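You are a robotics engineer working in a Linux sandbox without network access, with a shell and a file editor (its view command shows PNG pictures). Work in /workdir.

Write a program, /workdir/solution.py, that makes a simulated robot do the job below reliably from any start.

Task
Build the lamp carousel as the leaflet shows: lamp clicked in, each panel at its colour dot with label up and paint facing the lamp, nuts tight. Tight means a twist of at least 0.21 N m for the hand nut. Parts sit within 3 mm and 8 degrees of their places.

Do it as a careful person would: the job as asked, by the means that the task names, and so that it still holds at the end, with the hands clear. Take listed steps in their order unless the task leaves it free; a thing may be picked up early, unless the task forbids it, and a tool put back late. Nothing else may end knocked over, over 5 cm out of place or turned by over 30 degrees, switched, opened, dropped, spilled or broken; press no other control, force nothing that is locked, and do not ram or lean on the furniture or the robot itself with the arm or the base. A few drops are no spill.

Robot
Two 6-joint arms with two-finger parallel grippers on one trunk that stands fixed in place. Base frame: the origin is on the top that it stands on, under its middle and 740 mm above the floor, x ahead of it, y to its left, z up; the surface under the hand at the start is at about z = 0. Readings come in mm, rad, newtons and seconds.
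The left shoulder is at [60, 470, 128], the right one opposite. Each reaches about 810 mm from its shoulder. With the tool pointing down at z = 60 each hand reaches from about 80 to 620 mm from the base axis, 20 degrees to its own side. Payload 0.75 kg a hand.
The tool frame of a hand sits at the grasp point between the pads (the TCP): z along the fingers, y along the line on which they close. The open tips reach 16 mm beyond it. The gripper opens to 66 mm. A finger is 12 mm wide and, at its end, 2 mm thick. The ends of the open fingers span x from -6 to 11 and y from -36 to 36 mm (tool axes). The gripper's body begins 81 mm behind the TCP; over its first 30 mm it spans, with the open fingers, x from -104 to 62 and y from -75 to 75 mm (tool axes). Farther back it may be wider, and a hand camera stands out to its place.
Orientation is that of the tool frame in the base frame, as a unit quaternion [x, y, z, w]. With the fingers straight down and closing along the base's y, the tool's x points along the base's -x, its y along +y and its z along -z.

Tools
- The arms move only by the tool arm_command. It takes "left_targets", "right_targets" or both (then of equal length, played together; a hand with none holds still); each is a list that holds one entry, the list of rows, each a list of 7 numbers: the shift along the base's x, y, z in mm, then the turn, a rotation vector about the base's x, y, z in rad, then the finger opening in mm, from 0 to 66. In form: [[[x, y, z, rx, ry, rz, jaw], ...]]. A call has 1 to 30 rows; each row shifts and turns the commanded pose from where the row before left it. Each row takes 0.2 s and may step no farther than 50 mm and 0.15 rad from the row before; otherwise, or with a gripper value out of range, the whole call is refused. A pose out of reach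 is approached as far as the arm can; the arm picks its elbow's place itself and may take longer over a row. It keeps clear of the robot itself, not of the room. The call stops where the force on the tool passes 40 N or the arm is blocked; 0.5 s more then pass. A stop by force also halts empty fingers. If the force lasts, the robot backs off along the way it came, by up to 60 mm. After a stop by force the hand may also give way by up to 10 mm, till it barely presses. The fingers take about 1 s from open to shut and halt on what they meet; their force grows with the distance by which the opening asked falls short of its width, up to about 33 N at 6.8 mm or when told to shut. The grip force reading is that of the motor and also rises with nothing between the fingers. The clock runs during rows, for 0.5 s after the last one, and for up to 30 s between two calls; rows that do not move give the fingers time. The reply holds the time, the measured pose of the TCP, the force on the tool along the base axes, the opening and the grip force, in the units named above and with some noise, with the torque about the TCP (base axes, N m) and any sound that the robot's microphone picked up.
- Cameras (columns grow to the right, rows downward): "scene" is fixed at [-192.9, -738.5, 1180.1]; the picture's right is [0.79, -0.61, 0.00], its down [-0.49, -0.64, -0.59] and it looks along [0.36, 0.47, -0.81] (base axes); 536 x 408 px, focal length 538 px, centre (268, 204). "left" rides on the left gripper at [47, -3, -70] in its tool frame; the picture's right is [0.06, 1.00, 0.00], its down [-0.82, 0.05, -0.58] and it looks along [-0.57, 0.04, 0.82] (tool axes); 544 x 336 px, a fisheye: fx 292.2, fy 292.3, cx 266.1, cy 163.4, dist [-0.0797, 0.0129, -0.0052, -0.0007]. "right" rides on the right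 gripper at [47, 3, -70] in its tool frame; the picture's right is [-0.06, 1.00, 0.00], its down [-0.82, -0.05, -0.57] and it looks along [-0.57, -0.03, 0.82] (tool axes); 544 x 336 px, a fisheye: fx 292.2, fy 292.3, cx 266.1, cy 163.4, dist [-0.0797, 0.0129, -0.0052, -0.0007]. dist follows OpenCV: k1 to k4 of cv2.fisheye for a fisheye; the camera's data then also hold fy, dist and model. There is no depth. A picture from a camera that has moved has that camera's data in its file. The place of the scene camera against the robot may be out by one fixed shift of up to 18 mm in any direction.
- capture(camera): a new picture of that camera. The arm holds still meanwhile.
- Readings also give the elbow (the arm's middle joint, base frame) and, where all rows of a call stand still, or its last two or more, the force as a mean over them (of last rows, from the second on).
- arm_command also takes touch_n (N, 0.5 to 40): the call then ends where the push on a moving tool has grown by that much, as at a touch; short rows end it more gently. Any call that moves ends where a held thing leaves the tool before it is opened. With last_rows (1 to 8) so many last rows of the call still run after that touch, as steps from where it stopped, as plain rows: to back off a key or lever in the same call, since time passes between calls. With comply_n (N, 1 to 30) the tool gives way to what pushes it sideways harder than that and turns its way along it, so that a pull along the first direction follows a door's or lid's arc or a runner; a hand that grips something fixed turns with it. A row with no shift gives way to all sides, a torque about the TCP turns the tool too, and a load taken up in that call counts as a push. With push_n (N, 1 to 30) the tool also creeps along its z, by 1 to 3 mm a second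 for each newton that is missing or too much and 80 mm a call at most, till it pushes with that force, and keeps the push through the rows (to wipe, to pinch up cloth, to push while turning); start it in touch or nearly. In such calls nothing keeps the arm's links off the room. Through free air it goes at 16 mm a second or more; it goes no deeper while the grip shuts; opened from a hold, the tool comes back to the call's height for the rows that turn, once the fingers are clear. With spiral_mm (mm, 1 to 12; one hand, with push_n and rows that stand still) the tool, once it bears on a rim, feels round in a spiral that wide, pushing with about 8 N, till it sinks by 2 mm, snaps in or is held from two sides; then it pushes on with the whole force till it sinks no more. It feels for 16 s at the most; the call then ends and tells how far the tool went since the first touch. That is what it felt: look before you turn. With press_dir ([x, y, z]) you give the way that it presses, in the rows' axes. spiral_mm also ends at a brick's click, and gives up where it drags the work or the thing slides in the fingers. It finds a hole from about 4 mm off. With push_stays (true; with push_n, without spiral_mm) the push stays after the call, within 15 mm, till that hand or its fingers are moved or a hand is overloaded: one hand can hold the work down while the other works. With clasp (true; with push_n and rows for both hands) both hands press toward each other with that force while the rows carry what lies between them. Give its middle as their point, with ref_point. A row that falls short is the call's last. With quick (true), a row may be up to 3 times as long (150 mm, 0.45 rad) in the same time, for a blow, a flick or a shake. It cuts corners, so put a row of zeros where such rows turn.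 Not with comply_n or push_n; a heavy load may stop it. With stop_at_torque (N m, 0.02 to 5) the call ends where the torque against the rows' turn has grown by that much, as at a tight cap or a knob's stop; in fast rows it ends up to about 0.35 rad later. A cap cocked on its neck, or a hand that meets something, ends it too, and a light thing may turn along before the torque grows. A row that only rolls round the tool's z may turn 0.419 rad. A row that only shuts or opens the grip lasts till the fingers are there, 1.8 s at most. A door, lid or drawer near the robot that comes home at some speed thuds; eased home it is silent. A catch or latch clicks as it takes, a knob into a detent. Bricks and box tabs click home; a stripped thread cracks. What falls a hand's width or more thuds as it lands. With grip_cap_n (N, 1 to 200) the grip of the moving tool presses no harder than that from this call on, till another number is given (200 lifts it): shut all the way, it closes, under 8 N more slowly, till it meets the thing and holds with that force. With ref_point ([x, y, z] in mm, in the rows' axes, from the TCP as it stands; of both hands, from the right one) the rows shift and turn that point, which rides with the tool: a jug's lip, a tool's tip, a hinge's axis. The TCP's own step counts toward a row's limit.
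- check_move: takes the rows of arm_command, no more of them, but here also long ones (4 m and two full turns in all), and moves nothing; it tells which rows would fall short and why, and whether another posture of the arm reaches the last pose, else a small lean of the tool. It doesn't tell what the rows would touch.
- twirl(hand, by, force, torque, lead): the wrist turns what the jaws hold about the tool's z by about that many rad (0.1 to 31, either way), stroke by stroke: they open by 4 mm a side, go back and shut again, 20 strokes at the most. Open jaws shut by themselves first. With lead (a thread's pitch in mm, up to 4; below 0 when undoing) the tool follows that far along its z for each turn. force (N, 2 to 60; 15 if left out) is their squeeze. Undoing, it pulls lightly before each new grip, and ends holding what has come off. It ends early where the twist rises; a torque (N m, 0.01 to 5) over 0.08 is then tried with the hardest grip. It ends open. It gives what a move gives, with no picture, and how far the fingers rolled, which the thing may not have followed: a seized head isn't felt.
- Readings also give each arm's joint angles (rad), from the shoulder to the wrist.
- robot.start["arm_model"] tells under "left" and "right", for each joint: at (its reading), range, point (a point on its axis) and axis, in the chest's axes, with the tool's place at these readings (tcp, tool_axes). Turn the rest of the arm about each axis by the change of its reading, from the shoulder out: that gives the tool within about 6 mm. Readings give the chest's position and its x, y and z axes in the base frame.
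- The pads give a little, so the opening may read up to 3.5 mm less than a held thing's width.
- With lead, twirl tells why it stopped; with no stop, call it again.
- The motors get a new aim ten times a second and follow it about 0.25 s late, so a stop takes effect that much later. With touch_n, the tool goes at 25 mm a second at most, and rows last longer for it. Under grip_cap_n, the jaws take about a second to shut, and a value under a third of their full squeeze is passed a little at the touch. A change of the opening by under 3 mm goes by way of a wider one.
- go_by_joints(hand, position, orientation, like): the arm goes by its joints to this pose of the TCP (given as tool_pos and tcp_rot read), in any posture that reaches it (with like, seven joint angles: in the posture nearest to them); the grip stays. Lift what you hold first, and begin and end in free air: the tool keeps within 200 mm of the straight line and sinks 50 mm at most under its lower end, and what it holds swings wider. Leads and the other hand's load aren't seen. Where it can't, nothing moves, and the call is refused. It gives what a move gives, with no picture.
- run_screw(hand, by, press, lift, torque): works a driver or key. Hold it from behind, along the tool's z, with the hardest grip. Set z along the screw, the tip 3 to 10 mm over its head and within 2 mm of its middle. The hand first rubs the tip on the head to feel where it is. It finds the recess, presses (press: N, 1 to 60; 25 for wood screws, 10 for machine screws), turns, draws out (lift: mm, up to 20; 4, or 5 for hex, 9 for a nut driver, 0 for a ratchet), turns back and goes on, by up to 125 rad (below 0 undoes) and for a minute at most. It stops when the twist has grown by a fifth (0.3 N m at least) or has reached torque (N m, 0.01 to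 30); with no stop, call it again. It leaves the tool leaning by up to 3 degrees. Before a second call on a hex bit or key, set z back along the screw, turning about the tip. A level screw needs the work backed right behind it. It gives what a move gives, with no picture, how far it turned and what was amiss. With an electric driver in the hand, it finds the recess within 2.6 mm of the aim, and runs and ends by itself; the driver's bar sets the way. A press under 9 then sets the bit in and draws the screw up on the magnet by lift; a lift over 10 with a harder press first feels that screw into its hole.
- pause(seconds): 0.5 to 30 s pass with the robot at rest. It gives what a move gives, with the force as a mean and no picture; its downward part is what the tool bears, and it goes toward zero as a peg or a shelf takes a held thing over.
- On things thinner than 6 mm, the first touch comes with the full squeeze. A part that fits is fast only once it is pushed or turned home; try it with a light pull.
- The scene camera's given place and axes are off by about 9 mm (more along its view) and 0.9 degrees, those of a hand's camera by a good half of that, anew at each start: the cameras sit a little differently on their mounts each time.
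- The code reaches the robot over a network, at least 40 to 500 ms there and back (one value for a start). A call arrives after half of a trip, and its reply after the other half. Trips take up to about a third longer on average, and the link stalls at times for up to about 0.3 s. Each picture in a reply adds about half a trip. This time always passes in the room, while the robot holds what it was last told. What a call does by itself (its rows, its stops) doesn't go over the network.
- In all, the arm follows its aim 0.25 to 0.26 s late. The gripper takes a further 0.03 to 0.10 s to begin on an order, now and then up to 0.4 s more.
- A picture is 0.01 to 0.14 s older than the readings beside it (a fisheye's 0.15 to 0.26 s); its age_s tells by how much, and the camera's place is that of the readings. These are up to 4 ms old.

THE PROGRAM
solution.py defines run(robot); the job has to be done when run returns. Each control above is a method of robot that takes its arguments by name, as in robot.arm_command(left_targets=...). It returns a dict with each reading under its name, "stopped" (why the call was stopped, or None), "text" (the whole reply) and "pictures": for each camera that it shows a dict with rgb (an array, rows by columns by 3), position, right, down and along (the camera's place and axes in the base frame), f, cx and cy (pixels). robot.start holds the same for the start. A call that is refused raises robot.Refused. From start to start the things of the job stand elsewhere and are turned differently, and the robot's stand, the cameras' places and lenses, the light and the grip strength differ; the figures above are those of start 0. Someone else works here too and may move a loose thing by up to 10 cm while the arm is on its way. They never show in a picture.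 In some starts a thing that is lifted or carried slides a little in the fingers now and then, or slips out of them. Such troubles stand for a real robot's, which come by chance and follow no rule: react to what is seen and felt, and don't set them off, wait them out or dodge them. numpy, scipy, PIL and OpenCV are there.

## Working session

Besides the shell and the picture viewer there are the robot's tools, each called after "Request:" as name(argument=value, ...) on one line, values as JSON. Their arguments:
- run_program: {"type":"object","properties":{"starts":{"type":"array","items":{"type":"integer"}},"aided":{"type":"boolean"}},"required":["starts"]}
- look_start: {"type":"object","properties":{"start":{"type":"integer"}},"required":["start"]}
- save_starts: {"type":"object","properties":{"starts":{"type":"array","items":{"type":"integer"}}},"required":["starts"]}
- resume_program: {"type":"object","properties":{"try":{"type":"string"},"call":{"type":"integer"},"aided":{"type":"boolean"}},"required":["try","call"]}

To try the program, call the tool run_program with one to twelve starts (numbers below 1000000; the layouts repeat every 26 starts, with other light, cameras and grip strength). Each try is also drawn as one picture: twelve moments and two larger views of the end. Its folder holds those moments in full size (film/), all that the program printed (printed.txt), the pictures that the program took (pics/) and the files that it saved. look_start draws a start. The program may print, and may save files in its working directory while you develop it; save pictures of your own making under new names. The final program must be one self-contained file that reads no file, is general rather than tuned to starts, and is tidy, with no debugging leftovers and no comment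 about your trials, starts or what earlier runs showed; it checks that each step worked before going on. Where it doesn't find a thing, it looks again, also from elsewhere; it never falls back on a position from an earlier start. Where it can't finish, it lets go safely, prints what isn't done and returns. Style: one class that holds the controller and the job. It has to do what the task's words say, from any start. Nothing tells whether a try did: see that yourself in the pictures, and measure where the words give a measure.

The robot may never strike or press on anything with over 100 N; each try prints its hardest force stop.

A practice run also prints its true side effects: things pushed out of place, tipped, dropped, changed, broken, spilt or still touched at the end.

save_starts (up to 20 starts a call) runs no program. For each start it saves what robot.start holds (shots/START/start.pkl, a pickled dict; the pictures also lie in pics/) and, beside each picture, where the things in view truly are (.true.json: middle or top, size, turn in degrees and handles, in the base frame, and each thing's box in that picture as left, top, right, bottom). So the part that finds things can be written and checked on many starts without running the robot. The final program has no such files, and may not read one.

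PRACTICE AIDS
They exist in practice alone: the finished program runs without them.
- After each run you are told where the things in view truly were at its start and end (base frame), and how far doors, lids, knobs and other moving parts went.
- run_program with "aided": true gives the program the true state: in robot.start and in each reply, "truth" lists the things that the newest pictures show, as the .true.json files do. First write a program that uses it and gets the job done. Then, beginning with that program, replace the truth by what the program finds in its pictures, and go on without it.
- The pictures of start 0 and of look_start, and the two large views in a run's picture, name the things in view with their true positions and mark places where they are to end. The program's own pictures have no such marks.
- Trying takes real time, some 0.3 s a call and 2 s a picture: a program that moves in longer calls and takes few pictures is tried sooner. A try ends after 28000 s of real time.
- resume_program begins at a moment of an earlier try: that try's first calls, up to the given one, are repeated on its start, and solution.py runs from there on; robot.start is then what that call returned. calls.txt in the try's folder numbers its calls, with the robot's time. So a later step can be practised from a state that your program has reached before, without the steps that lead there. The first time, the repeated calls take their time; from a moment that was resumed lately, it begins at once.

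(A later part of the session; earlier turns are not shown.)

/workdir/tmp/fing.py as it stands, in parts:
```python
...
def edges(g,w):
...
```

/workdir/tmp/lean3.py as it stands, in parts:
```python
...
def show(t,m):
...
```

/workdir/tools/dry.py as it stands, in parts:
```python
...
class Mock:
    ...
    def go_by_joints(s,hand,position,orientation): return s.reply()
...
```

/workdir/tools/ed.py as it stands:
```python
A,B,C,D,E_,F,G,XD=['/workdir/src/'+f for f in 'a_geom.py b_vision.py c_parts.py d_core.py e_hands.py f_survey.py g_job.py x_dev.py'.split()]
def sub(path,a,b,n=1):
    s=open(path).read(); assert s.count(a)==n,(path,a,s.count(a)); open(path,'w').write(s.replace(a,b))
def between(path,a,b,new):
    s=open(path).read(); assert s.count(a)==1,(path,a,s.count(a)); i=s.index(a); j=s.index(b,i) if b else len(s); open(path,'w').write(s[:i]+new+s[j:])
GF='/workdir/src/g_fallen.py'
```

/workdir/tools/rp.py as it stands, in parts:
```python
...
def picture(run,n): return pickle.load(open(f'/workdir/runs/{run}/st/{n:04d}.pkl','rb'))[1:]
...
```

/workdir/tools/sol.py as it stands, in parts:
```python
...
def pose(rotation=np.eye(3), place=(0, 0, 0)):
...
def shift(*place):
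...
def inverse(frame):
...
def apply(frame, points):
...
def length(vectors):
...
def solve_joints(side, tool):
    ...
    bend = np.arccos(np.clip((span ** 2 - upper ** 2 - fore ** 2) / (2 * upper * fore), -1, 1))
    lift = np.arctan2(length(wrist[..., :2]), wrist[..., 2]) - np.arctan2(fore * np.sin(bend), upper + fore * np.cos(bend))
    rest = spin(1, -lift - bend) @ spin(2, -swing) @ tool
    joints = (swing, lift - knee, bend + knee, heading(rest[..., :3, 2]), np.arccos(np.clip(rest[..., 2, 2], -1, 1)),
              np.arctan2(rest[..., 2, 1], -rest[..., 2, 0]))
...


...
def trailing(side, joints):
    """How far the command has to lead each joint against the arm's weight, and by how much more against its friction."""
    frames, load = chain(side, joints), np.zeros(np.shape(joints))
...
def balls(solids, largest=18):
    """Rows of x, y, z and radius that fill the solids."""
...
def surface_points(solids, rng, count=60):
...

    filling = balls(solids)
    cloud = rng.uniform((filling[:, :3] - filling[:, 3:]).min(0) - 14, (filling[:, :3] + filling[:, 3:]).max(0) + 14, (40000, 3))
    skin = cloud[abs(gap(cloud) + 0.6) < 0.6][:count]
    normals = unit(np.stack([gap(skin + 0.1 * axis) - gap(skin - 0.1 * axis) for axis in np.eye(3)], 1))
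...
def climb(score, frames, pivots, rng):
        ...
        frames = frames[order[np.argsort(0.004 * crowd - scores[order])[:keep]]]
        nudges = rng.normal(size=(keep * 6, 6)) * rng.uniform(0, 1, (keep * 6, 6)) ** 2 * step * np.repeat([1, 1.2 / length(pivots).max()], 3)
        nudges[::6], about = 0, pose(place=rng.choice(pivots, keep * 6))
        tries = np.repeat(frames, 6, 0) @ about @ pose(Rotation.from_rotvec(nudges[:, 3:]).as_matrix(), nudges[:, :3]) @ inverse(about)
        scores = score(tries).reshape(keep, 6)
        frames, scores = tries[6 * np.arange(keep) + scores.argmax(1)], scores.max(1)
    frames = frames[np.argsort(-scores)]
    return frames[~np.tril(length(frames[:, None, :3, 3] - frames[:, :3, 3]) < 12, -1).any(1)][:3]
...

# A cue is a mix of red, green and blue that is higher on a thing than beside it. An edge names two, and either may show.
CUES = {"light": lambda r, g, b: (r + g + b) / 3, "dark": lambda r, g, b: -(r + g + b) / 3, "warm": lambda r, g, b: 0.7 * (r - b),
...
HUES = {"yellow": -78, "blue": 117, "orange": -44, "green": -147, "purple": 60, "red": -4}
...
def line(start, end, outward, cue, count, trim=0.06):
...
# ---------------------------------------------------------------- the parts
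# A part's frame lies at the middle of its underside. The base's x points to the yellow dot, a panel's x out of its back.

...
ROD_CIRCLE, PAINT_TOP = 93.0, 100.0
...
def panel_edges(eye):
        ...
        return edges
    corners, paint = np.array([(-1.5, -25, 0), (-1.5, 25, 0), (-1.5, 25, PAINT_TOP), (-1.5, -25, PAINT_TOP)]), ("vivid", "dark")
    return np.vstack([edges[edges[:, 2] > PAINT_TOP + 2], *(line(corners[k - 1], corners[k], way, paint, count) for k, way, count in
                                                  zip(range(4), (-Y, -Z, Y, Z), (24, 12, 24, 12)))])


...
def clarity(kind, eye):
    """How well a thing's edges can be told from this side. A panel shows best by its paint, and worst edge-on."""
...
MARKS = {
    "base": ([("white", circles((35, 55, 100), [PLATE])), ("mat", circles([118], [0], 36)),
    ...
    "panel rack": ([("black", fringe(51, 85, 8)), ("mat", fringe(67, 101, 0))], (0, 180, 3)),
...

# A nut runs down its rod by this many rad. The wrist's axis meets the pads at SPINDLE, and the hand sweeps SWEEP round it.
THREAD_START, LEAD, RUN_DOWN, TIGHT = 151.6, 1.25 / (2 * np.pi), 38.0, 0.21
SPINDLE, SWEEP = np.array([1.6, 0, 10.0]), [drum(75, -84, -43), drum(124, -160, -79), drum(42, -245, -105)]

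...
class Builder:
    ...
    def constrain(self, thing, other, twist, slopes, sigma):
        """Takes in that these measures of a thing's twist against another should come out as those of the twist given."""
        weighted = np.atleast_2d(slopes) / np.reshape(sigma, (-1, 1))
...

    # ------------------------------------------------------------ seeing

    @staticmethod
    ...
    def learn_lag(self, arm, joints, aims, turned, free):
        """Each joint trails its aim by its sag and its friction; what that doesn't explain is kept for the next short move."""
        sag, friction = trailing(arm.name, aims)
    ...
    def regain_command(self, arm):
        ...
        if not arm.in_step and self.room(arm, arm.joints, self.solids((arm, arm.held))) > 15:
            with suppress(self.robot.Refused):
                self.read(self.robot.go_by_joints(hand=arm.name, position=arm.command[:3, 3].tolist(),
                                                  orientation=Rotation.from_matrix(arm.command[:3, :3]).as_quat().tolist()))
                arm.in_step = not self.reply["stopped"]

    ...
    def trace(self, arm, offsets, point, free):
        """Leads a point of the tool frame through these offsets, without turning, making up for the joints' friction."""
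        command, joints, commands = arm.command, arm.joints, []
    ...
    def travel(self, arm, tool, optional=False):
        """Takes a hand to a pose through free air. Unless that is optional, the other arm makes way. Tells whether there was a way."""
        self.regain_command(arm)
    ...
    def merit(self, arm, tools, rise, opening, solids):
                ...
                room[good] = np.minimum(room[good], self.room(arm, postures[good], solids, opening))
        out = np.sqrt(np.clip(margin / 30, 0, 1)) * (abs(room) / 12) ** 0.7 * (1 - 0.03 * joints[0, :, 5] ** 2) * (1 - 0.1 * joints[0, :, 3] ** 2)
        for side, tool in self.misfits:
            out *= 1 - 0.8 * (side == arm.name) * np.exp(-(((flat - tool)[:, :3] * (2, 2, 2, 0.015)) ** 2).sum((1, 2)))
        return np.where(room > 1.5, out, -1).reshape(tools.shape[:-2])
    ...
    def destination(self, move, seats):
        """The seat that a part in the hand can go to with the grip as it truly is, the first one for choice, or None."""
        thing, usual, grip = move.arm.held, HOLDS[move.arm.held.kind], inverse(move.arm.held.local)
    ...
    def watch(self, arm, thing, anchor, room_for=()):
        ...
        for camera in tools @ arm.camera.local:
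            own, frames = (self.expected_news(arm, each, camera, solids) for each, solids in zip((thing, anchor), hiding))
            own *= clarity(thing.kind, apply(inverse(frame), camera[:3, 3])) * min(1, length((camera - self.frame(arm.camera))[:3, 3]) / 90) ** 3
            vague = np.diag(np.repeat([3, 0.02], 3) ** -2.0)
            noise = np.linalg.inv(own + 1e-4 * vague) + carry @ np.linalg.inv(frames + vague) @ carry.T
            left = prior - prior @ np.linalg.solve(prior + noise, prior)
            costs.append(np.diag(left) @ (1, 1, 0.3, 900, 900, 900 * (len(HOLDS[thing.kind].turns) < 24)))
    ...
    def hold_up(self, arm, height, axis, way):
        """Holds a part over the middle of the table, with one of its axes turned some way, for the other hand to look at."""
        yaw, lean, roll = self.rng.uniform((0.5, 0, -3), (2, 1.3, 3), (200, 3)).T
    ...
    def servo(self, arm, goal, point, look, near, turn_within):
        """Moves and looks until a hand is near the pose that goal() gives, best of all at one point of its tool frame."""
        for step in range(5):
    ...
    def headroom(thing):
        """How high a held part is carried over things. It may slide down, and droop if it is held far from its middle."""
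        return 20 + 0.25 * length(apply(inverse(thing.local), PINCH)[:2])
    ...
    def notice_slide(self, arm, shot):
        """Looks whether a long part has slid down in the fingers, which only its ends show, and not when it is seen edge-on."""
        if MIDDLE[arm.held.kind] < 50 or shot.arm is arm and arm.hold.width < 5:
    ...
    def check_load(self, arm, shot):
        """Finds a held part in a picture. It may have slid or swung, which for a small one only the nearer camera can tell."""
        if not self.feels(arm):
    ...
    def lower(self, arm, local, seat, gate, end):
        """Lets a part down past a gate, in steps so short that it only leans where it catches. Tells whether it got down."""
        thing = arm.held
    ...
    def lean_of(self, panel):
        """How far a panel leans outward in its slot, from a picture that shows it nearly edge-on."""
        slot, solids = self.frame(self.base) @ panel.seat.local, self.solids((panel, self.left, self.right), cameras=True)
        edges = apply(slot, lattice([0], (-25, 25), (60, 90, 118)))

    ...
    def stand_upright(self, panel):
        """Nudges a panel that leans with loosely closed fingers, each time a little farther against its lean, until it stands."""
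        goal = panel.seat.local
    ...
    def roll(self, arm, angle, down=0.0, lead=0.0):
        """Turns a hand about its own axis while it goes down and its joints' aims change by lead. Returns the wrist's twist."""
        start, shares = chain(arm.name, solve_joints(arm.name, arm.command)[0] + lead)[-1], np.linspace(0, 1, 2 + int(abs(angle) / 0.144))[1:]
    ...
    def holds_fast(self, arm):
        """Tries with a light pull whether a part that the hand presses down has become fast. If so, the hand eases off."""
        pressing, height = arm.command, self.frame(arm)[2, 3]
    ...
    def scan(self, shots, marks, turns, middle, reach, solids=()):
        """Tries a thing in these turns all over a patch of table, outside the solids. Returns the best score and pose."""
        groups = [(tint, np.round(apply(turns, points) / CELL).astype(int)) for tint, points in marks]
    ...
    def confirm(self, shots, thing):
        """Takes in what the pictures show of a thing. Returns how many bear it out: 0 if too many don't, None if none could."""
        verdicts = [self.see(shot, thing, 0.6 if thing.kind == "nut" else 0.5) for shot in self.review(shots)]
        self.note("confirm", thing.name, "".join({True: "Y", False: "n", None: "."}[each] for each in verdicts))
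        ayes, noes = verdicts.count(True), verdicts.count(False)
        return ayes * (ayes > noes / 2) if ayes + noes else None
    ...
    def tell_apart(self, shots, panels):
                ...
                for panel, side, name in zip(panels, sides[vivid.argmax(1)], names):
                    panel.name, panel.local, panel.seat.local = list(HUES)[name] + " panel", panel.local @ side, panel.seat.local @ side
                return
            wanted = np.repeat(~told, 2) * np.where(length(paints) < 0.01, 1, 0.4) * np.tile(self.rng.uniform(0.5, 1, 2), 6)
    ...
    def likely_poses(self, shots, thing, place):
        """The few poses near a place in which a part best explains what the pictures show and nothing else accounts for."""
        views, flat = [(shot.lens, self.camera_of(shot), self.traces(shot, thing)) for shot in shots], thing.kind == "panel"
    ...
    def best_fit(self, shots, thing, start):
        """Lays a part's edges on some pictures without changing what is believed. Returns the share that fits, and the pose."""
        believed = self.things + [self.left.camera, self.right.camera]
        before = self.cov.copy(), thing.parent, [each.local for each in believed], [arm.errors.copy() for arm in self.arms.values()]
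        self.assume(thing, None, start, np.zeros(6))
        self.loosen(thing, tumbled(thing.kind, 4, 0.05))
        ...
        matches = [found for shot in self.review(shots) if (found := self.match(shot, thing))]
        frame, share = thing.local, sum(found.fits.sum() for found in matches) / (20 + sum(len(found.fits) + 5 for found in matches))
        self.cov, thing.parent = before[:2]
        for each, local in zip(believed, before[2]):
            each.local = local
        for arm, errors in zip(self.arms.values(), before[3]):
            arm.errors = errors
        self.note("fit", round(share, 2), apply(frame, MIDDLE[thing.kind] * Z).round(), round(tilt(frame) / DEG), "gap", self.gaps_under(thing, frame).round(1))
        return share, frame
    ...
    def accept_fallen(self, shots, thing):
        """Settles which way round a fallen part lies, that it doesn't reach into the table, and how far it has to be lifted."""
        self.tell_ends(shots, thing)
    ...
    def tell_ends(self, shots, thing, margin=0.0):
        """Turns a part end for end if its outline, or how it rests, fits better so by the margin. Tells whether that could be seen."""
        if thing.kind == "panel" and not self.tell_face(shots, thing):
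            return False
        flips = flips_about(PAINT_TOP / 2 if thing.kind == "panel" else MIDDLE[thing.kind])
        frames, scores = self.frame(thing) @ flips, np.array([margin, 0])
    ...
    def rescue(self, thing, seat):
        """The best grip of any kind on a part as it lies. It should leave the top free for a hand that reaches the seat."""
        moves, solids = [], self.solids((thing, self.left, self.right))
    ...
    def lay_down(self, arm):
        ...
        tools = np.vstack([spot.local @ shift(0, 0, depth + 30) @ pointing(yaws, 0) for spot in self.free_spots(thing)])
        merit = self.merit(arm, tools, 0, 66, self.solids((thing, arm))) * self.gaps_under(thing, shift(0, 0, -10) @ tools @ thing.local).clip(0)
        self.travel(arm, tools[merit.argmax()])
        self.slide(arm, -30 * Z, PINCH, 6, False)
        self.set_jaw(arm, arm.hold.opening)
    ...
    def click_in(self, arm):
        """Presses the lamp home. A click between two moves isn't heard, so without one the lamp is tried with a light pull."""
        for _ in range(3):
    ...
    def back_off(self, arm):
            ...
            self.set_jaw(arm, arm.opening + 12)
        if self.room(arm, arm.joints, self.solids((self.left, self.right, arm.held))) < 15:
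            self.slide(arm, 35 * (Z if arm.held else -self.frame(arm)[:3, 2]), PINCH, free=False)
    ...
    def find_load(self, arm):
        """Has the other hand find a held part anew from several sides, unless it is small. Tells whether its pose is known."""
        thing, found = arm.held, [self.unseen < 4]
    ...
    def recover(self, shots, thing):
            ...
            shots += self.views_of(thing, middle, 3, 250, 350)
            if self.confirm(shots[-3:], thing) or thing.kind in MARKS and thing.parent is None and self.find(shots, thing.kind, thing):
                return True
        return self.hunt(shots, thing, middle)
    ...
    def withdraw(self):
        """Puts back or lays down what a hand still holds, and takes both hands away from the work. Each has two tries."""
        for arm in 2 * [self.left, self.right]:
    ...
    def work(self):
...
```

```bash
cd /workdir && cat > tmp/e.py <<'EOF'
from ed import *
import re
sub(A,'"""How far the command has to lead each joint against the arm\'s weight, and by how much more against its friction."""','"""How far the command has to lead each joint against the arm\'s weight, and how much more against friction."""')
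sub(A,'''        nudges = rng.normal(size=(keep * 6, 6)) * rng.uniform(0, 1, (keep * 6, 6)) ** 2 * step * np.repeat([1, 1.2 / length(pivots).max()], 3)
        nudges[::6], about = 0, pose(place=rng.choice(pivots, keep * 6))
        tries = np.repeat(frames, 6, 0) @ about @ pose(Rotation.from_rotvec(nudges[:, 3:]).as_matrix(), nudges[:, :3]) @ inverse(about)
''','''        nudges = rng.normal(size=(keep * 6, 6)) * rng.uniform(0, 1, (keep * 6, 6)) ** 2 * step
        nudges[::6] = 0
        about = pose(place=rng.choice(pivots, keep * 6))
        turns = Rotation.from_rotvec(nudges[:, 3:] * 1.2 / length(pivots).max()).as_matrix()
        tries = np.repeat(frames, 6, 0) @ about @ pose(turns, nudges[:, :3]) @ inverse(about)
''')
sub(A,'''    lift = np.arctan2(length(wrist[..., :2]), wrist[..., 2]) - np.arctan2(fore * np.sin(bend), upper + fore * np.cos(bend))
''','''    lift = np.arctan2(length(wrist[..., :2]), wrist[..., 2])
    lift = lift - np.arctan2(fore * np.sin(bend), upper + fore * np.cos(bend))
''')
sub(A,'''    filling = balls(solids)
    cloud = rng.uniform((filling[:, :3] - filling[:, 3:]).min(0) - 14, (filling[:, :3] + filling[:, 3:]).max(0) + 14, (40000, 3))
''','''    centres, radii = np.hsplit(balls(solids), [3])
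    cloud = rng.uniform((centres - radii).min(0) - 14, (centres + radii).max(0) + 14, (40000, 3))
''')
sub(B,'# A cue is a mix of red, green and blue that is higher on a thing than beside it. An edge names two, and either may show.','# A cue is a mix of red, green and blue that is higher on a thing than beside it. An edge names two; either may show.')
sub(C,"# A part's frame lies at the middle of its underside. The base's x points to the yellow dot, a panel's x out of its back.","# A part's frame lies in the middle of its underside.\n# The base's x points to the yellow dot, and a panel's x out of its back.")
sub(C,"# A nut runs down its rod by this many rad. The wrist's axis meets the pads at SPINDLE, and the hand sweeps SWEEP round it.\nTHREAD_START, LEAD, RUN_DOWN, TIGHT = 151.6, 1.25 / (2 * np.pi), 38.0, 0.21\n","# A nut bites at THREAD_START, runs down by LEAD for each of RUN_DOWN rad, and needs a twist of TIGHT N m.\nTHREAD_START, LEAD, RUN_DOWN, TIGHT = 151.6, 1.25 / (2 * np.pi), 38.0, 0.21\n# The wrist's axis meets the pads at SPINDLE, and the hand sweeps SWEEP round it.\n")
sub(C,'''    corners, paint = np.array([(-1.5, -25, 0), (-1.5, 25, 0), (-1.5, 25, PAINT_TOP), (-1.5, -25, PAINT_TOP)]), ("vivid", "dark")
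    return np.vstack([edges[edges[:, 2] > PAINT_TOP + 2], *(line(corners[k - 1], corners[k], way, paint, count) for k, way, count in
                                                  zip(range(4), (-Y, -Z, Y, Z), (24, 12, 24, 12)))])
''','''    corners = np.array([(-1.5, -25, 0), (-1.5, 25, 0), (-1.5, 25, PAINT_TOP), (-1.5, -25, PAINT_TOP)])
    paint = [line(corners[k - 1], corners[k], way, ("vivid", "dark"), count)
             for k, (way, count) in enumerate(zip((-Y, -Z, Y, Z), (24, 12, 24, 12)))]
    return np.vstack([edges[edges[:, 2] > PAINT_TOP + 2], *paint])
''')
sub(D,'"""Takes in that these measures of a thing\'s twist against another should come out as those of the twist given."""','"""Takes in that these measures of a thing\'s twist against another should be those of the twist given."""')
sub(D,'"""Each joint trails its aim by its sag and its friction; what that doesn\'t explain is kept for the next short move."""','"""Each joint trails its aim by sag and friction; what they don\'t explain is kept for the next short move."""')
sub(D,'''            with suppress(self.robot.Refused):
                self.read(self.robot.go_by_joints(hand=arm.name, position=arm.command[:3, 3].tolist(),
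                                                  orientation=Rotation.from_matrix(arm.command[:3, :3]).as_quat().tolist()))
''','''            place, turn = arm.command[:3, 3], Rotation.from_matrix(arm.command[:3, :3]).as_quat()
            with suppress(self.robot.Refused):
                self.read(self.robot.go_by_joints(hand=arm.name, position=place.tolist(), orientation=turn.tolist()))
''')
sub(D,'"""Leads a point of the tool frame through these offsets, without turning, making up for the joints\' friction."""','"""Leads a point of the tool frame through these offsets without turning, making up for friction."""')
sub(D,'"""Takes a hand to a pose through free air. Unless that is optional, the other arm makes way. Tells whether there was a way."""','"""Takes a hand to a pose through free air. Tells whether there was a way.\n\n        Unless the move is optional, the other arm makes room for it.\n        """')
sub(E_,'''        out = np.sqrt(np.clip(margin / 30, 0, 1)) * (abs(room) / 12) ** 0.7 * (1 - 0.03 * joints[0, :, 5] ** 2) * (1 - 0.1 * joints[0, :, 3] ** 2)
''','''        out = np.sqrt(np.clip(margin / 30, 0, 1)) * (abs(room) / 12) ** 0.7
        out *= (1 - 0.03 * joints[0, :, 5] ** 2) * (1 - 0.1 * joints[0, :, 3] ** 2)
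''')
sub(E_,'"""The seat that a part in the hand can go to with the grip as it truly is, the first one for choice, or None."""','"""The seat that a held part can go to with the grip as it truly is, the first one for choice, or None."""')
sub(E_,'''            own, frames = (self.expected_news(arm, each, camera, solids) for each, solids in zip((thing, anchor), hiding))
            own *= clarity(thing.kind, apply(inverse(frame), camera[:3, 3])) * min(1, length((camera - self.frame(arm.camera))[:3, 3]) / 90) ** 3
            vague = np.diag(np.repeat([3, 0.02], 3) ** -2.0)
            noise = np.linalg.inv(own + 1e-4 * vague) + carry @ np.linalg.inv(frames + vague) @ carry.T
''','''            own, others = (self.expected_news(arm, each, camera, hides) for each, hides in zip((thing, anchor), hiding))
            own *= clarity(thing.kind, apply(inverse(frame), camera[:3, 3]))
            own *= min(1, length((camera - self.frame(arm.camera))[:3, 3]) / 90) ** 3
            vague = np.diag(np.repeat([3, 0.02], 3) ** -2.0)
            noise = np.linalg.inv(own + 1e-4 * vague) + carry @ np.linalg.inv(others + vague) @ carry.T
''')
sub(E_,'"""Holds a part over the middle of the table, with one of its axes turned some way, for the other hand to look at."""','"""Holds a part over the middle of the table for the other hand to look at, with one axis turned some way."""')
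sub(E_,'"""Moves and looks until a hand is near the pose that goal() gives, best of all at one point of its tool frame."""','"""Moves and looks until a hand is near the pose that goal() gives, nearest at one point of its tool frame."""')
sub(E_,'"""How high a held part is carried over things. It may slide down, and droop if it is held far from its middle."""','"""How high a held part is carried over things. It may slide down, and droop if held far from its middle."""')
sub(E_,'"""Looks whether a long part has slid down in the fingers, which only its ends show, and not when it is seen edge-on."""','"""Looks whether a long part has slid down in the fingers. Only its ends show that, and not edge-on."""')
sub(E_,'"""Finds a held part in a picture. It may have slid or swung, which for a small one only the nearer camera can tell."""','"""Finds a held part in a picture. It may have slid or swung; of a small one, only the near camera tells."""')
sub(E_,'"""Lets a part down past a gate, in steps so short that it only leans where it catches. Tells whether it got down."""','"""Lets a part down past a gate, in steps so short that it only leans if it catches. Tells whether it passed."""')
sub(E_,'''        slot, solids = self.frame(self.base) @ panel.seat.local, self.solids((panel, self.left, self.right), cameras=True)
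''','''        slot, solids = self.frame(self.base) @ panel.seat.local, self.solids_round(panel, cameras=True)
''')
sub(E_,'"""Nudges a panel that leans with loosely closed fingers, each time a little farther against its lean, until it stands."""','"""Nudges a leaning panel with loosely closed fingers, each time a little farther, until it stands."""')
sub(E_,'"""Turns a hand about its own axis while it goes down and its joints\' aims change by lead. Returns the wrist\'s twist."""','"""Turns a hand about its axis while it goes down and its joints\' aims change by lead. Returns the twist."""')
sub(E_,'"""Tries with a light pull whether a part that the hand presses down has become fast. If so, the hand eases off."""','"""Tries with a light pull whether a part that the hand presses down has become fast. If so, it eases off."""')
sub(F,'"""Tries a thing in these turns all over a patch of table, outside the solids. Returns the best score and pose."""','"""Tries a thing in these turns over a patch of table, outside the solids. Returns the best score and pose."""')
sub(F,'"""Takes in what the pictures show of a thing. Returns how many bear it out: 0 if too many don\'t, None if none could."""','"""Takes in what the pictures show of a thing.\n\n        Returns how many bear it out: 0 if too many don\'t, None if none could.\n        """')
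sub(F,'''                    panel.name, panel.local, panel.seat.local = list(HUES)[name] + " panel", panel.local @ side, panel.seat.local @ side
''','''                    panel.name = list(HUES)[name] + " panel"
                    panel.local, panel.seat.local = panel.local @ side, panel.seat.local @ side
''')
sub(GF,'"""The few poses near a place in which a part best explains what the pictures show and nothing else accounts for."""','"""The few poses near a place in which a part best explains what nothing else in the pictures accounts for."""')
sub(GF,'"""Lays a part\'s edges on some pictures without changing what is believed. Returns the share that fits, and the pose."""','"""Lays a part\'s edges on pictures, leaving the belief as it is. Returns the share that fits, and the pose."""')
sub(GF,'''        before = self.cov.copy(), thing.parent, [each.local for each in believed], [arm.errors.copy() for arm in self.arms.values()]
''','''        cov, parent, frames = self.cov.copy(), thing.parent, [each.local for each in believed]
        errors = self.left.errors.copy(), self.right.errors.copy()
''')
sub(GF,'''        frame, share = thing.local, sum(found.fits.sum() for found in matches) / (20 + sum(len(found.fits) + 5 for found in matches))
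        self.cov, thing.parent = before[:2]
        for each, local in zip(believed, before[2]):
            each.local = local
        for arm, errors in zip(self.arms.values(), before[3]):
            arm.errors = errors
''','''        share = sum(found.fits.sum() for found in matches) / (20 + sum(len(found.fits) + 5 for found in matches))
        frame = thing.local
        self.cov, thing.parent, (self.left.errors, self.right.errors) = cov, parent, errors
        for each, local in zip(believed, frames):
            each.local = local
''')
sub(GF,'"""Settles which way round a fallen part lies, that it doesn\'t reach into the table, and how far it has to be lifted."""','"""Settles which way round a fallen part lies, that it lies above the table, and how far to lift it."""')
sub(GF,'"""Turns a part end for end if its outline, or how it rests, fits better so by the margin. Tells whether that could be seen."""','"""Turns a part end for end if its outline, or how it rests, fits better so by the margin.\n\n        Tells whether that could be seen.\n        """')
sub(GF,'"""The best grip of any kind on a part as it lies. It should leave the top free for a hand that reaches the seat."""','"""The best grip of any kind on a part as it lies, leaving the top free for a hand that reaches the seat."""')
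sub(GF,'''        merit = self.merit(arm, tools, 0, 66, self.solids((thing, arm))) * self.gaps_under(thing, shift(0, 0, -10) @ tools @ thing.local).clip(0)
''','''        merit = self.merit(arm, tools, 0, 66, self.solids((thing, arm)))
        merit *= self.gaps_under(thing, shift(0, 0, -10) @ tools @ thing.local).clip(0)
''')
sub(G,'"""Presses the lamp home. A click between two moves isn\'t heard, so without one the lamp is tried with a light pull."""','"""Presses the lamp home. A click between two moves isn\'t heard, so without one it gets a light pull."""')
sub(G,'"""Has the other hand find a held part anew from several sides, unless it is small. Tells whether its pose is known."""','"""Has the other hand find a held part anew, unless it is small. Tells whether its pose is known."""')
sub(G,'''            if self.confirm(shots[-3:], thing) or thing.kind in MARKS and thing.parent is None and self.find(shots, thing.kind, thing):
''','''            loose = thing.kind in MARKS and thing.parent is None
            if self.confirm(shots[-3:], thing) or loose and self.find(shots, thing.kind, thing):
''')
sub(G,'"""Puts back or lays down what a hand still holds, and takes both hands away from the work. Each has two tries."""','"""Puts back or lays down what a hand still holds, and takes both hands away. Each has two tries."""')
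# helper
for p in (D,E_,F,GF,G):
    s=open(p).read(); s2=re.sub(r'self\.solids\(\((thing|arm\.held), self\.left, self\.right\)',r'self.solids_round(\1',s)
    s2=s2.replace('self.solids((self.left, self.right, arm.held))','self.solids_round(arm.held)')
    open(p,'w').write(s2)
sub(D,'''    # ------------------------------------------------------------ seeing
''','''    def solids_round(self, thing, cameras=False):
        """The solids without this thing and without the arms."""
        return self.solids((thing, self.left, self.right), cameras)

    # ------------------------------------------------------------ seeing
''')
EOF
PYTHONPATH=tools:$PYTHONPATH python3 tmp/e.py && python3 tools/wrap.py -v
```

```text
        self.fit_alike("nut",
                       [seat_on(self.base, rod @ shift(0, 0, ROD_TOP - 3), 3, lean=7 * DEG) for rod in RODS], False)
        self.fit_alike("spacer",
                       [seat_on(self.base, rod @ shift(0, 0, PLATE), ROD_TOP - PLATE, near=10) for rod in RODS], True)
            self.fit(*self.named(name), seats[name],
                     [slots[each] for each in self.to_do[1:] if each in slots and name in slots])
        missing = [each for each in self.things if each.kind in MARKS and each.kind in EDGES and each.parent is None
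                   and each is not thing]
        x, y, z, yaw, lean, roll = self.rng.uniform((220, -70, 260, 0.3, 0, -3),
                                                    (400, 70, 380, 2.6, 1.6, 3), (600, 6)).T
        gaps = hand_gaps(thing.local @ options, usual.opening,
                         hand_solids(giver.opening) + finger_solids(giver.opening))
        offers = [(usual, turn @ grip, value) for turn in usual.turns
                  for grip, value in zip(usual.grips, worth) if value > 0]
        worth = np.max([self.seat_merit(taker, thing, seat).max(0) * (0.4 if k else 1) for k, seat in enumerate(seats)],
                       0)
        if thing.kind in EITHER_WAY_UP and thing.kind != "ring" and apply(inverse(thing.local),
                                                                          PINCH)[2] > MIDDLE[thing.kind]:
            merit = self.merit(arm, tools @ shift(0, 0, -thing.seat.slack), thing.seat.gates[0],
                               min(hold.opening, hold.width + 12), solids)
                tints = self.tints_at(shots,
                                      apply(frames[k], lattice([-1.5], range(-20, 21, 5), (104, 110, 116))), -0.5)
            matches = [found for shot in self.review(shots)
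                       if (found := self.match(shot, thing, tumbled(thing.kind, 1, 0.01)))]
            facing_it = [shot for shot in shots
                         if unit(apply(inverse(frame), self.camera_of(shot)[:3, 3]) - 60 * Z)[0] < -0.25]
            close = self.views_of(thing, apply(thing.local, middle), 3,
                                  *np.add((150, 230), 70 * (thing.kind == "ring")))
        others = [apply(self.frame(each), middle)
                  for each in self.things if each.kind == thing.kind and each is not thing]
            return min([0.7,
                        *(length(way - other) for other in ways)]) + 0.8 * way[2] - hidden(eye, point[None], solids)[0]
        shots, ways, solids = [], [], self.solids([thing] + [arm for arm in self.arms.values() if arm.held is None],
                                                  cameras=True)
        frames = pose(turns, self.rng.choice(spots.reshape(-1, 3), 4000, p=promise
                                             / promise.sum())) @ pose(place=-0.8 * self.rng.choice(skin, 4000))
        turns[::2] = (spin(2, self.rng.uniform(-np.pi, np.pi, 2000))
                      @ spin(1, self.rng.integers(4, size=2000) * np.pi / 2))[:, :3, :3]
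        promise = np.maximum(1 + sum(found[..., 0] + flat * (found[..., 1] + (found[..., 1] != 0))
                                     for _, _, found in signs(spots)), 0.05)
        views, flat = [(shot.lens, self.camera_of(shot), self.traces(shot, thing))
                       for shot in shots], thing.kind == "panel"
            return cv2.resize(np.minimum(found, 1e4).reshape(rows.shape), shot.free.shape[::-1],
                              interpolation=cv2.INTER_NEAREST)
            found = sight(camera[:3, 3], points,
                          ROBOT_SOLIDS + holders + self.solids((thing, shot.arm, *skip), cameras=True), 2)
            wanted = np.repeat(~told, 2) * np.where(length(paints) < 0.01, 1,
                                                    0.4) * np.tile(self.rng.uniform(0.5, 1, 2), 6)
            misses = abs(wrapped(heading(paints.reshape(6, 2, 2)[range(6), vivid.argmax(1)])[:, None]
                                 - np.array(list(HUES.values())) * DEG))
                return wanted @ (np.clip(frontal(eye), 0, 0.5)
                                 * (~hidden(eye, np.vstack(points), boards)).reshape(12, -1).mean(1))
        panels = [self.add_rider("panel", seat_on(*self.named("panel rack"), slot, 16),
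                                 (0.7, 0.8, 0.1, 0.01, 0.03, 0.015)) for slot in RACK_SLOTS]
                if arm.held is None and self.visit(arm, shift(x, arm.side * y, 330)
                                                   @ pointing(-arm.side * yaw * DEG, lean * DEG)):
            self.assume(thing, None, frame,
                        (4, 4, 0.02, 1e-4, 1e-4, {"nut": 0.25, "panel rack": 0.05, "lamp rack": 0.04}.get(kind, 1e-4)))
                self.constrain(self.base, shot.arm.camera, to_twist(inverse(self.base.local) @ frame),
                               np.eye(6)[[0, 1, 5]], (5, 5, 0.05))
        fits = np.array([np.exp(-(wrapped(heading(colours) - np.roll(hues, k)) / 0.45) ** 2)
                         @ np.minimum(length(colours) / 0.15, 1)
            score = free * (sum(bare[pad + x:pad + x + rows, pad + y:pad + y + columns] for x, y, _ in groups[0][1][k])
                            / len(marks[0][1])) ** 3
                total += in_view(shot, pixels) * cv2.resize(clear.astype(np.float32),
                                                            grid.shape[1::-1]) * (sample(plane, pixels) + 1j)
        pad, (rows, columns) = max(abs(cells[..., :2]).max()
                                   for _, cells in groups), 2 * (np.array(reach) // CELL).astype(int) + 1
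        while arm.joints[5] < limit and length(self.relative(nut, arm)[:2, 3]
                                               - start) < 2.5 and arm.opening > arm.hold.width - 0.7:
        lead = (solve_joints(arm.name, arm.command)[0] - arm.joints
                - trailing(arm.name, arm.joints)[0]) * (1, 1, 1, 0, 0, 0)
        room = self.room(arm, arm.joints + np.outer(angles - arm.joints[5], np.eye(6)[5]),
                         self.solids((arm, arm.held, *self.family(self.base))))
        start, shares = chain(arm.name, solve_joints(arm.name, arm.command)[0]
                              + lead)[-1], np.linspace(0, 1, 2 + int(abs(angle) / 0.144))[1:]
            return 0.15 * (way[0] > 0) - 2 * abs(abs(way[0])
                                                 - 0.3) - abs(way[2] - 0.55) - hidden(eye, edges, solids).mean()
        self.assume(thing, seat.parent, local, (0.6, 0.6, 0.6, 0.01, 0.02, 0.015) if seat.parent
                    else (2, 2, 0.02, 1e-4, 1e-4, 0.2 if thing.kind == "nut" else 0.03))
                self.slide(arm, apply(self.frame(seat.parent) @ local, lever + height * Z)
                           - apply(self.frame(arm), point), point, 6, False)
        for height in [level
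                       for level in (gate - 3, gate - 8, gate - 17, gate - 45, gate - 85) if level > end + 2] + [end]:
            self.servo(arm, lambda: goal(gate + 5), thing.local[:3, 3],
                       lambda: self.look_over(arm, seat, (arm, helper)), 2.5, DEG)
                    self.watch(helper, thing, seat.parent,
                               placed(goal(0), SWEEP if thing.kind == "nut" else hand_solids(arm.opening)))
        local = seat.local @ HOLDS[thing.kind].turns[self.seat_merit(arm, thing, seat,
                                                                     inverse(thing.local)[None]).argmax()]
        self.constrain(thing, arm, np.linalg.lstsq(slopes, -miss, rcond=None)[0], slopes,
                       [0.25] + [0.003 if thin else 0.012] * len(axes))
        slopes = np.array([np.r_[across, np.cross(middle, across)]]
                          + [np.r_[0, 0, 0, np.cross(axis, across)] for axis in axes])
        self.settle(move.arm,
                    apply(self.frame(move.arm), PINCH) + (thing.seat.gates[0] + self.headroom(thing)) * Z, PINCH, 2, 2)
            self.slide(arm, apply(self.frame(thing) @ move.grip, PINCH) - apply(self.frame(arm), PINCH),
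                       PINCH, 4, False)
        self.servo(arm, lambda: self.frame(thing) @ move.grip @ shift(0, 0, -HOVER), PINCH,
                   lambda: self.locate(arm, thing), 8, 1.5 * DEG)
            yaw, lean, off, aside, distance = self.rng.uniform((-np.pi, -0.2, 0.25, -0.2, near),
                                                               (np.pi, 1.1, 0.65, 0.2, far), (500, 5)).T
        merits = [self.seat_merit(move.arm, thing, seat, grip[None]).max() * (0.4 if k else 1)
                  for k, seat in enumerate(seats)]
                moves.append(Record(merit=merit[best], arm=arm, hold=hold,
                                    grip=hold.turns[here[:, best].argmax()] @ hold.grips[best], seat=place))
        offsets = size * (self.rng.normal(size=(count, 3)) * 70 + 190 * Z
                          + inward * self.rng.uniform(-40, 200, (count, 1)))
        lifts = [shift(0, 0, up) @ chain(arm.name, ends)[-1] @ shift(0, 0, -back)
                 for up, back in ((30, 0), (70, 0), (120, 0), (0, 60), (170, 0))]
            effort = np.r_[0, np.cumsum(np.maximum(length(np.diff(tools[:, :3, 3], axis=0)) / 30,
                                                   turns / 0.1))] + np.arange(60) * 1e-6
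        centres = np.concatenate([apply(frames[7], own[:, :3]), apply(frames[3], np.outer((150, 200, 250, 300), Z))],
                                 -2)
        tries = [fine_match(shot, edges, frame, prior, twist, (3, 2, 2))
                 for twist in rough_matches(shot, edges, frame, prior, self.rng)]
            cv2.fillPoly(mask, [np.round(np.vstack([outline, (border, outline[-1, 1] - 28),
                                                    (border, 500)])).astype(np.int32)], 1)
            corners = np.array([(-28, 7.2, -55), (-11.3, 2.5, -9.5), (-2, 0, 16), (7.8, 0, 16), (7.8, 1.9, 16),
                                (13.4, 14.1, -12), (17.5, 23.3, -33)])
                out += placed(frames[7], hand_solids(arm.opening)
                              + finger_solids(arm.opening)) + placed(frames[3], [drum(48, -40, 340)])
                joints=joints, command=tool, in_step=False, lag=np.zeros(6),
                                           opening=robot.start[side + "_width"], jaw=66.0,
                kind="hand", name=side, side=np.sign(SHOULDER[side][1]), index=self.new_states(ARM_SIGMA),
                                           errors=np.zeros(24),
STEPS = ["lamp", "narrow tube", "wide tube", "lid", "blue panel", "yellow panel", "red panel", "orange panel",
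         "green panel",
FEELERS = np.array([(0, 0), (0, 0), (0, 0), (0.8, 0), (-0.8, 0), (0, 0), (0, 1), (0, -1), (0, 0), (1.5, 1), (-1.5, -1),
                    (1.5, -1), (-1.5, 1)])
SLIPS = ((0.45, (3, 0.7, 0.05, 0.01)), (0.5, (4, 0.7, 0.25, 0.01)), (0.6, (4, 3, 0.1, 0.1)),
         (0.6, (12, 0.7, 0.25, 0.01)))
    return [holding(width, 8, usual.force, options[hand_gaps(options, width, SOLIDS[kind], False) > 8])
            for width, options in ways]
        by_edges = [grips(shift(0, 0, heights), (roll, roll + np.pi), leans) @ shift(0, 0, 25 * abs(roll))
                    for roll in (0, -0.17, 0.17, -0.35, 0.35)]
    heights = {"lamp": (21, 101), "lid": [12], "nut": [11],
               "ring": [2]}.get(kind, np.linspace(14, 2 * MIDDLE[kind] - 14, 5))
    "nut": holding(26, 9, 200,
                   grips([shift(-1, 0, 11)], leans=np.array([0, 4, 8, 12, 16, 24, 32, 42, -12, -24]) * DEG)),
    return np.array([place @ pointing(yaw, lean) @ pose(place=-PINCH)
                     for place, yaw, lean in product(places, yaws, leans)])
                *(solid for place in SHOULDER.values()
                  for solid in placed(shift(*place[:2], 0), [drum(112, 0, 22), drum(76, 0, 190)]))]
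    return about @ spread(aside, aside, aside, small * turn, small * turn,
                          {"panel": turn, "nut": 0.2, "ring": turn}.get(kind, 1e-4)) @ about.T
PANEL_BORDER = np.vstack([np.linspace(PANEL_CORNERS[k - 1], PANEL_CORNERS[k], count, endpoint=False)
                          for k, count in enumerate((10, 5, 10, 5))])
           "narrow tube": "glassy", "wide tube": "amber", "lid": "pale", "panel": "pale", "spacer": "blue",
           "ring": "red", "nut": "black"}
TINT_OF = {"base": "pale", "leaflet": "motley", "panel rack": "black", "lamp rack": "black", "ring stand": "black",
           "lamp": "pale",
    "ring stand": ([(tint, np.vstack(apply(ALL_TURNS[::6], lattice((35, 45, 55), (-aside, aside), [12]))))
                    for tint, aside in (("black", 5), ("mat", 16))], (0, 90, 3)),
                   ("black", lattice((-18, 18), (66, 80, 94), [6])), ("mat", lattice((-15, 0, 15), (-114, -130), [0]))],
                  (0, 360, 3)),
    "lamp rack": ([("black", fringe(19, 96, 6)), ("mat", fringe(35, 112, 0)),
                   ("blue", lattice([0], (-78, -26, 26), (40, 70, 100))),
                 ("mat", np.vstack([lattice([-10], np.linspace(-200, 200, 15), [0]),
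                                    lattice(range(0, 70, 10), (-222, 222), [0])]))], (-40, 40, 2)),
    "leaflet": ([("white", apply(SHEET, np.vstack([lattice([0], np.linspace(-200, 200, 15), [12]),
                                                   lattice([0], (-202, 202), range(30, 160, 20))]))),
              ("black", np.vstack([apply(slot, lattice([0], (-22, -8, 8, 22), [12])) for slot in SLOTS.values()]))],
             (0, 60, 4)),
    return np.vstack([lattice((-x, x), np.linspace(-y, y, 14), [z]),
                      lattice(np.linspace(-x, x, int(14 * x / y)), (-y, y), [z])])
        out += [line(back, far, -X, "dark", 24), line(back, front, Z, "dark", 8, 0.2),
                line(side_low, side_high, (1, 0.3 * side, 0.3), "dark", 20)]
            [(-2, -0.08, 16), (7.8, -0.04, 16), (-20.6, 5.1, -35), (7.8, 1.9, 16),
             (18.9, 26.3, -40)]) * (1, side, 1) + side * opening / 2 * Y
        out += [line(tip + 5 * Z, tip + 16 * Z, unit(tip), "dark", 6, 0.15)
                for tip in star[[bearings.argmin(), bearings.argmax()]]]
    return np.vstack([drum_outline(eye, 104, 0, 6, "red", 90, 0), inner,
                      *(rim(-5, 5, "red", 14, rod[:2, 3]) for rod in RODS)])
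                      drum_outline(eye, 6.8, 93.5, 109.3, EITHER, 14, 5),
                      drum_outline(eye, 6.8, 14.7, 26.5, EITHER, 14, 5)])
    "lamp rack": [box((-25, 25), (-102, 102), (0, 6)), *placed(RACK_PEGS[0], [drum(9, 0, 14)]),
                  *copies(RACK_PEGS[1:], drum(4, 0, 30))],
    return Record(twist=twist, news=news, fits=fits, share=fits.mean(), surprise=surprise,
                  score=60 * fits.mean() - 0.5 * surprise)
            tries = np.vstack([kept, np.repeat(kept, 600 // len(kept), 0)
                               + rng.normal(size=(600 // len(kept) * len(kept), 6)) @ jitter.T * 0.7])
        column, row = (np.clip(pixels[:, k] + 0.5 + tries @ slope[k::2].T, 0, size - 1).astype(int)
                       for k, size in enumerate((width, height)))
    column, row = (np.clip(pixels[..., k] + 0.5, 0, size - 1).astype(int)
                   for k, size in enumerate(shot.free.shape[::-1]))
    return np.exp(-sum(((tint - np.clip(tint, *limits)) / soft) ** 2
                       for tint, limits, soft in zip(tints, TINTS[name], (0.1, 0.04, 0.03))))
    mat = rgb[(green > 1.12 * red) & (green < 1.45 * red) & (green > 1.02 * blue) & (green < 1.35 * blue)
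              & (green > 80)]
    return np.hstack([np.broadcast_to(part, (len(points), np.shape(part)[-1]))
                      for part in (points, along, outward, cues)])
        "blue": lambda r, g, b: b - (r + g) / 2, "red": lambda r, g, b: 0.7 * (r - g), "not mat": lambda r, g,
        b: r - 2 * g + b,
CUES = {"light": lambda r, g, b: (r + g + b) / 3, "dark": lambda r, g, b: -(r + g + b) / 3, "warm": lambda r, g,
        b: 0.7 * (r - b),
    return [box((-2 - 0.37 * up, 8 + 0.25 * up), (side * opening / 2, side * (opening / 2 + 2 + 0.44 * up)),
                (16 - up, 31 - up))
    return Record(frame=shift(0, 0, (bottom + top) / 2),
                  half=np.array([radius, radius, (top - bottom) / 2]), round=True)
---- left
```

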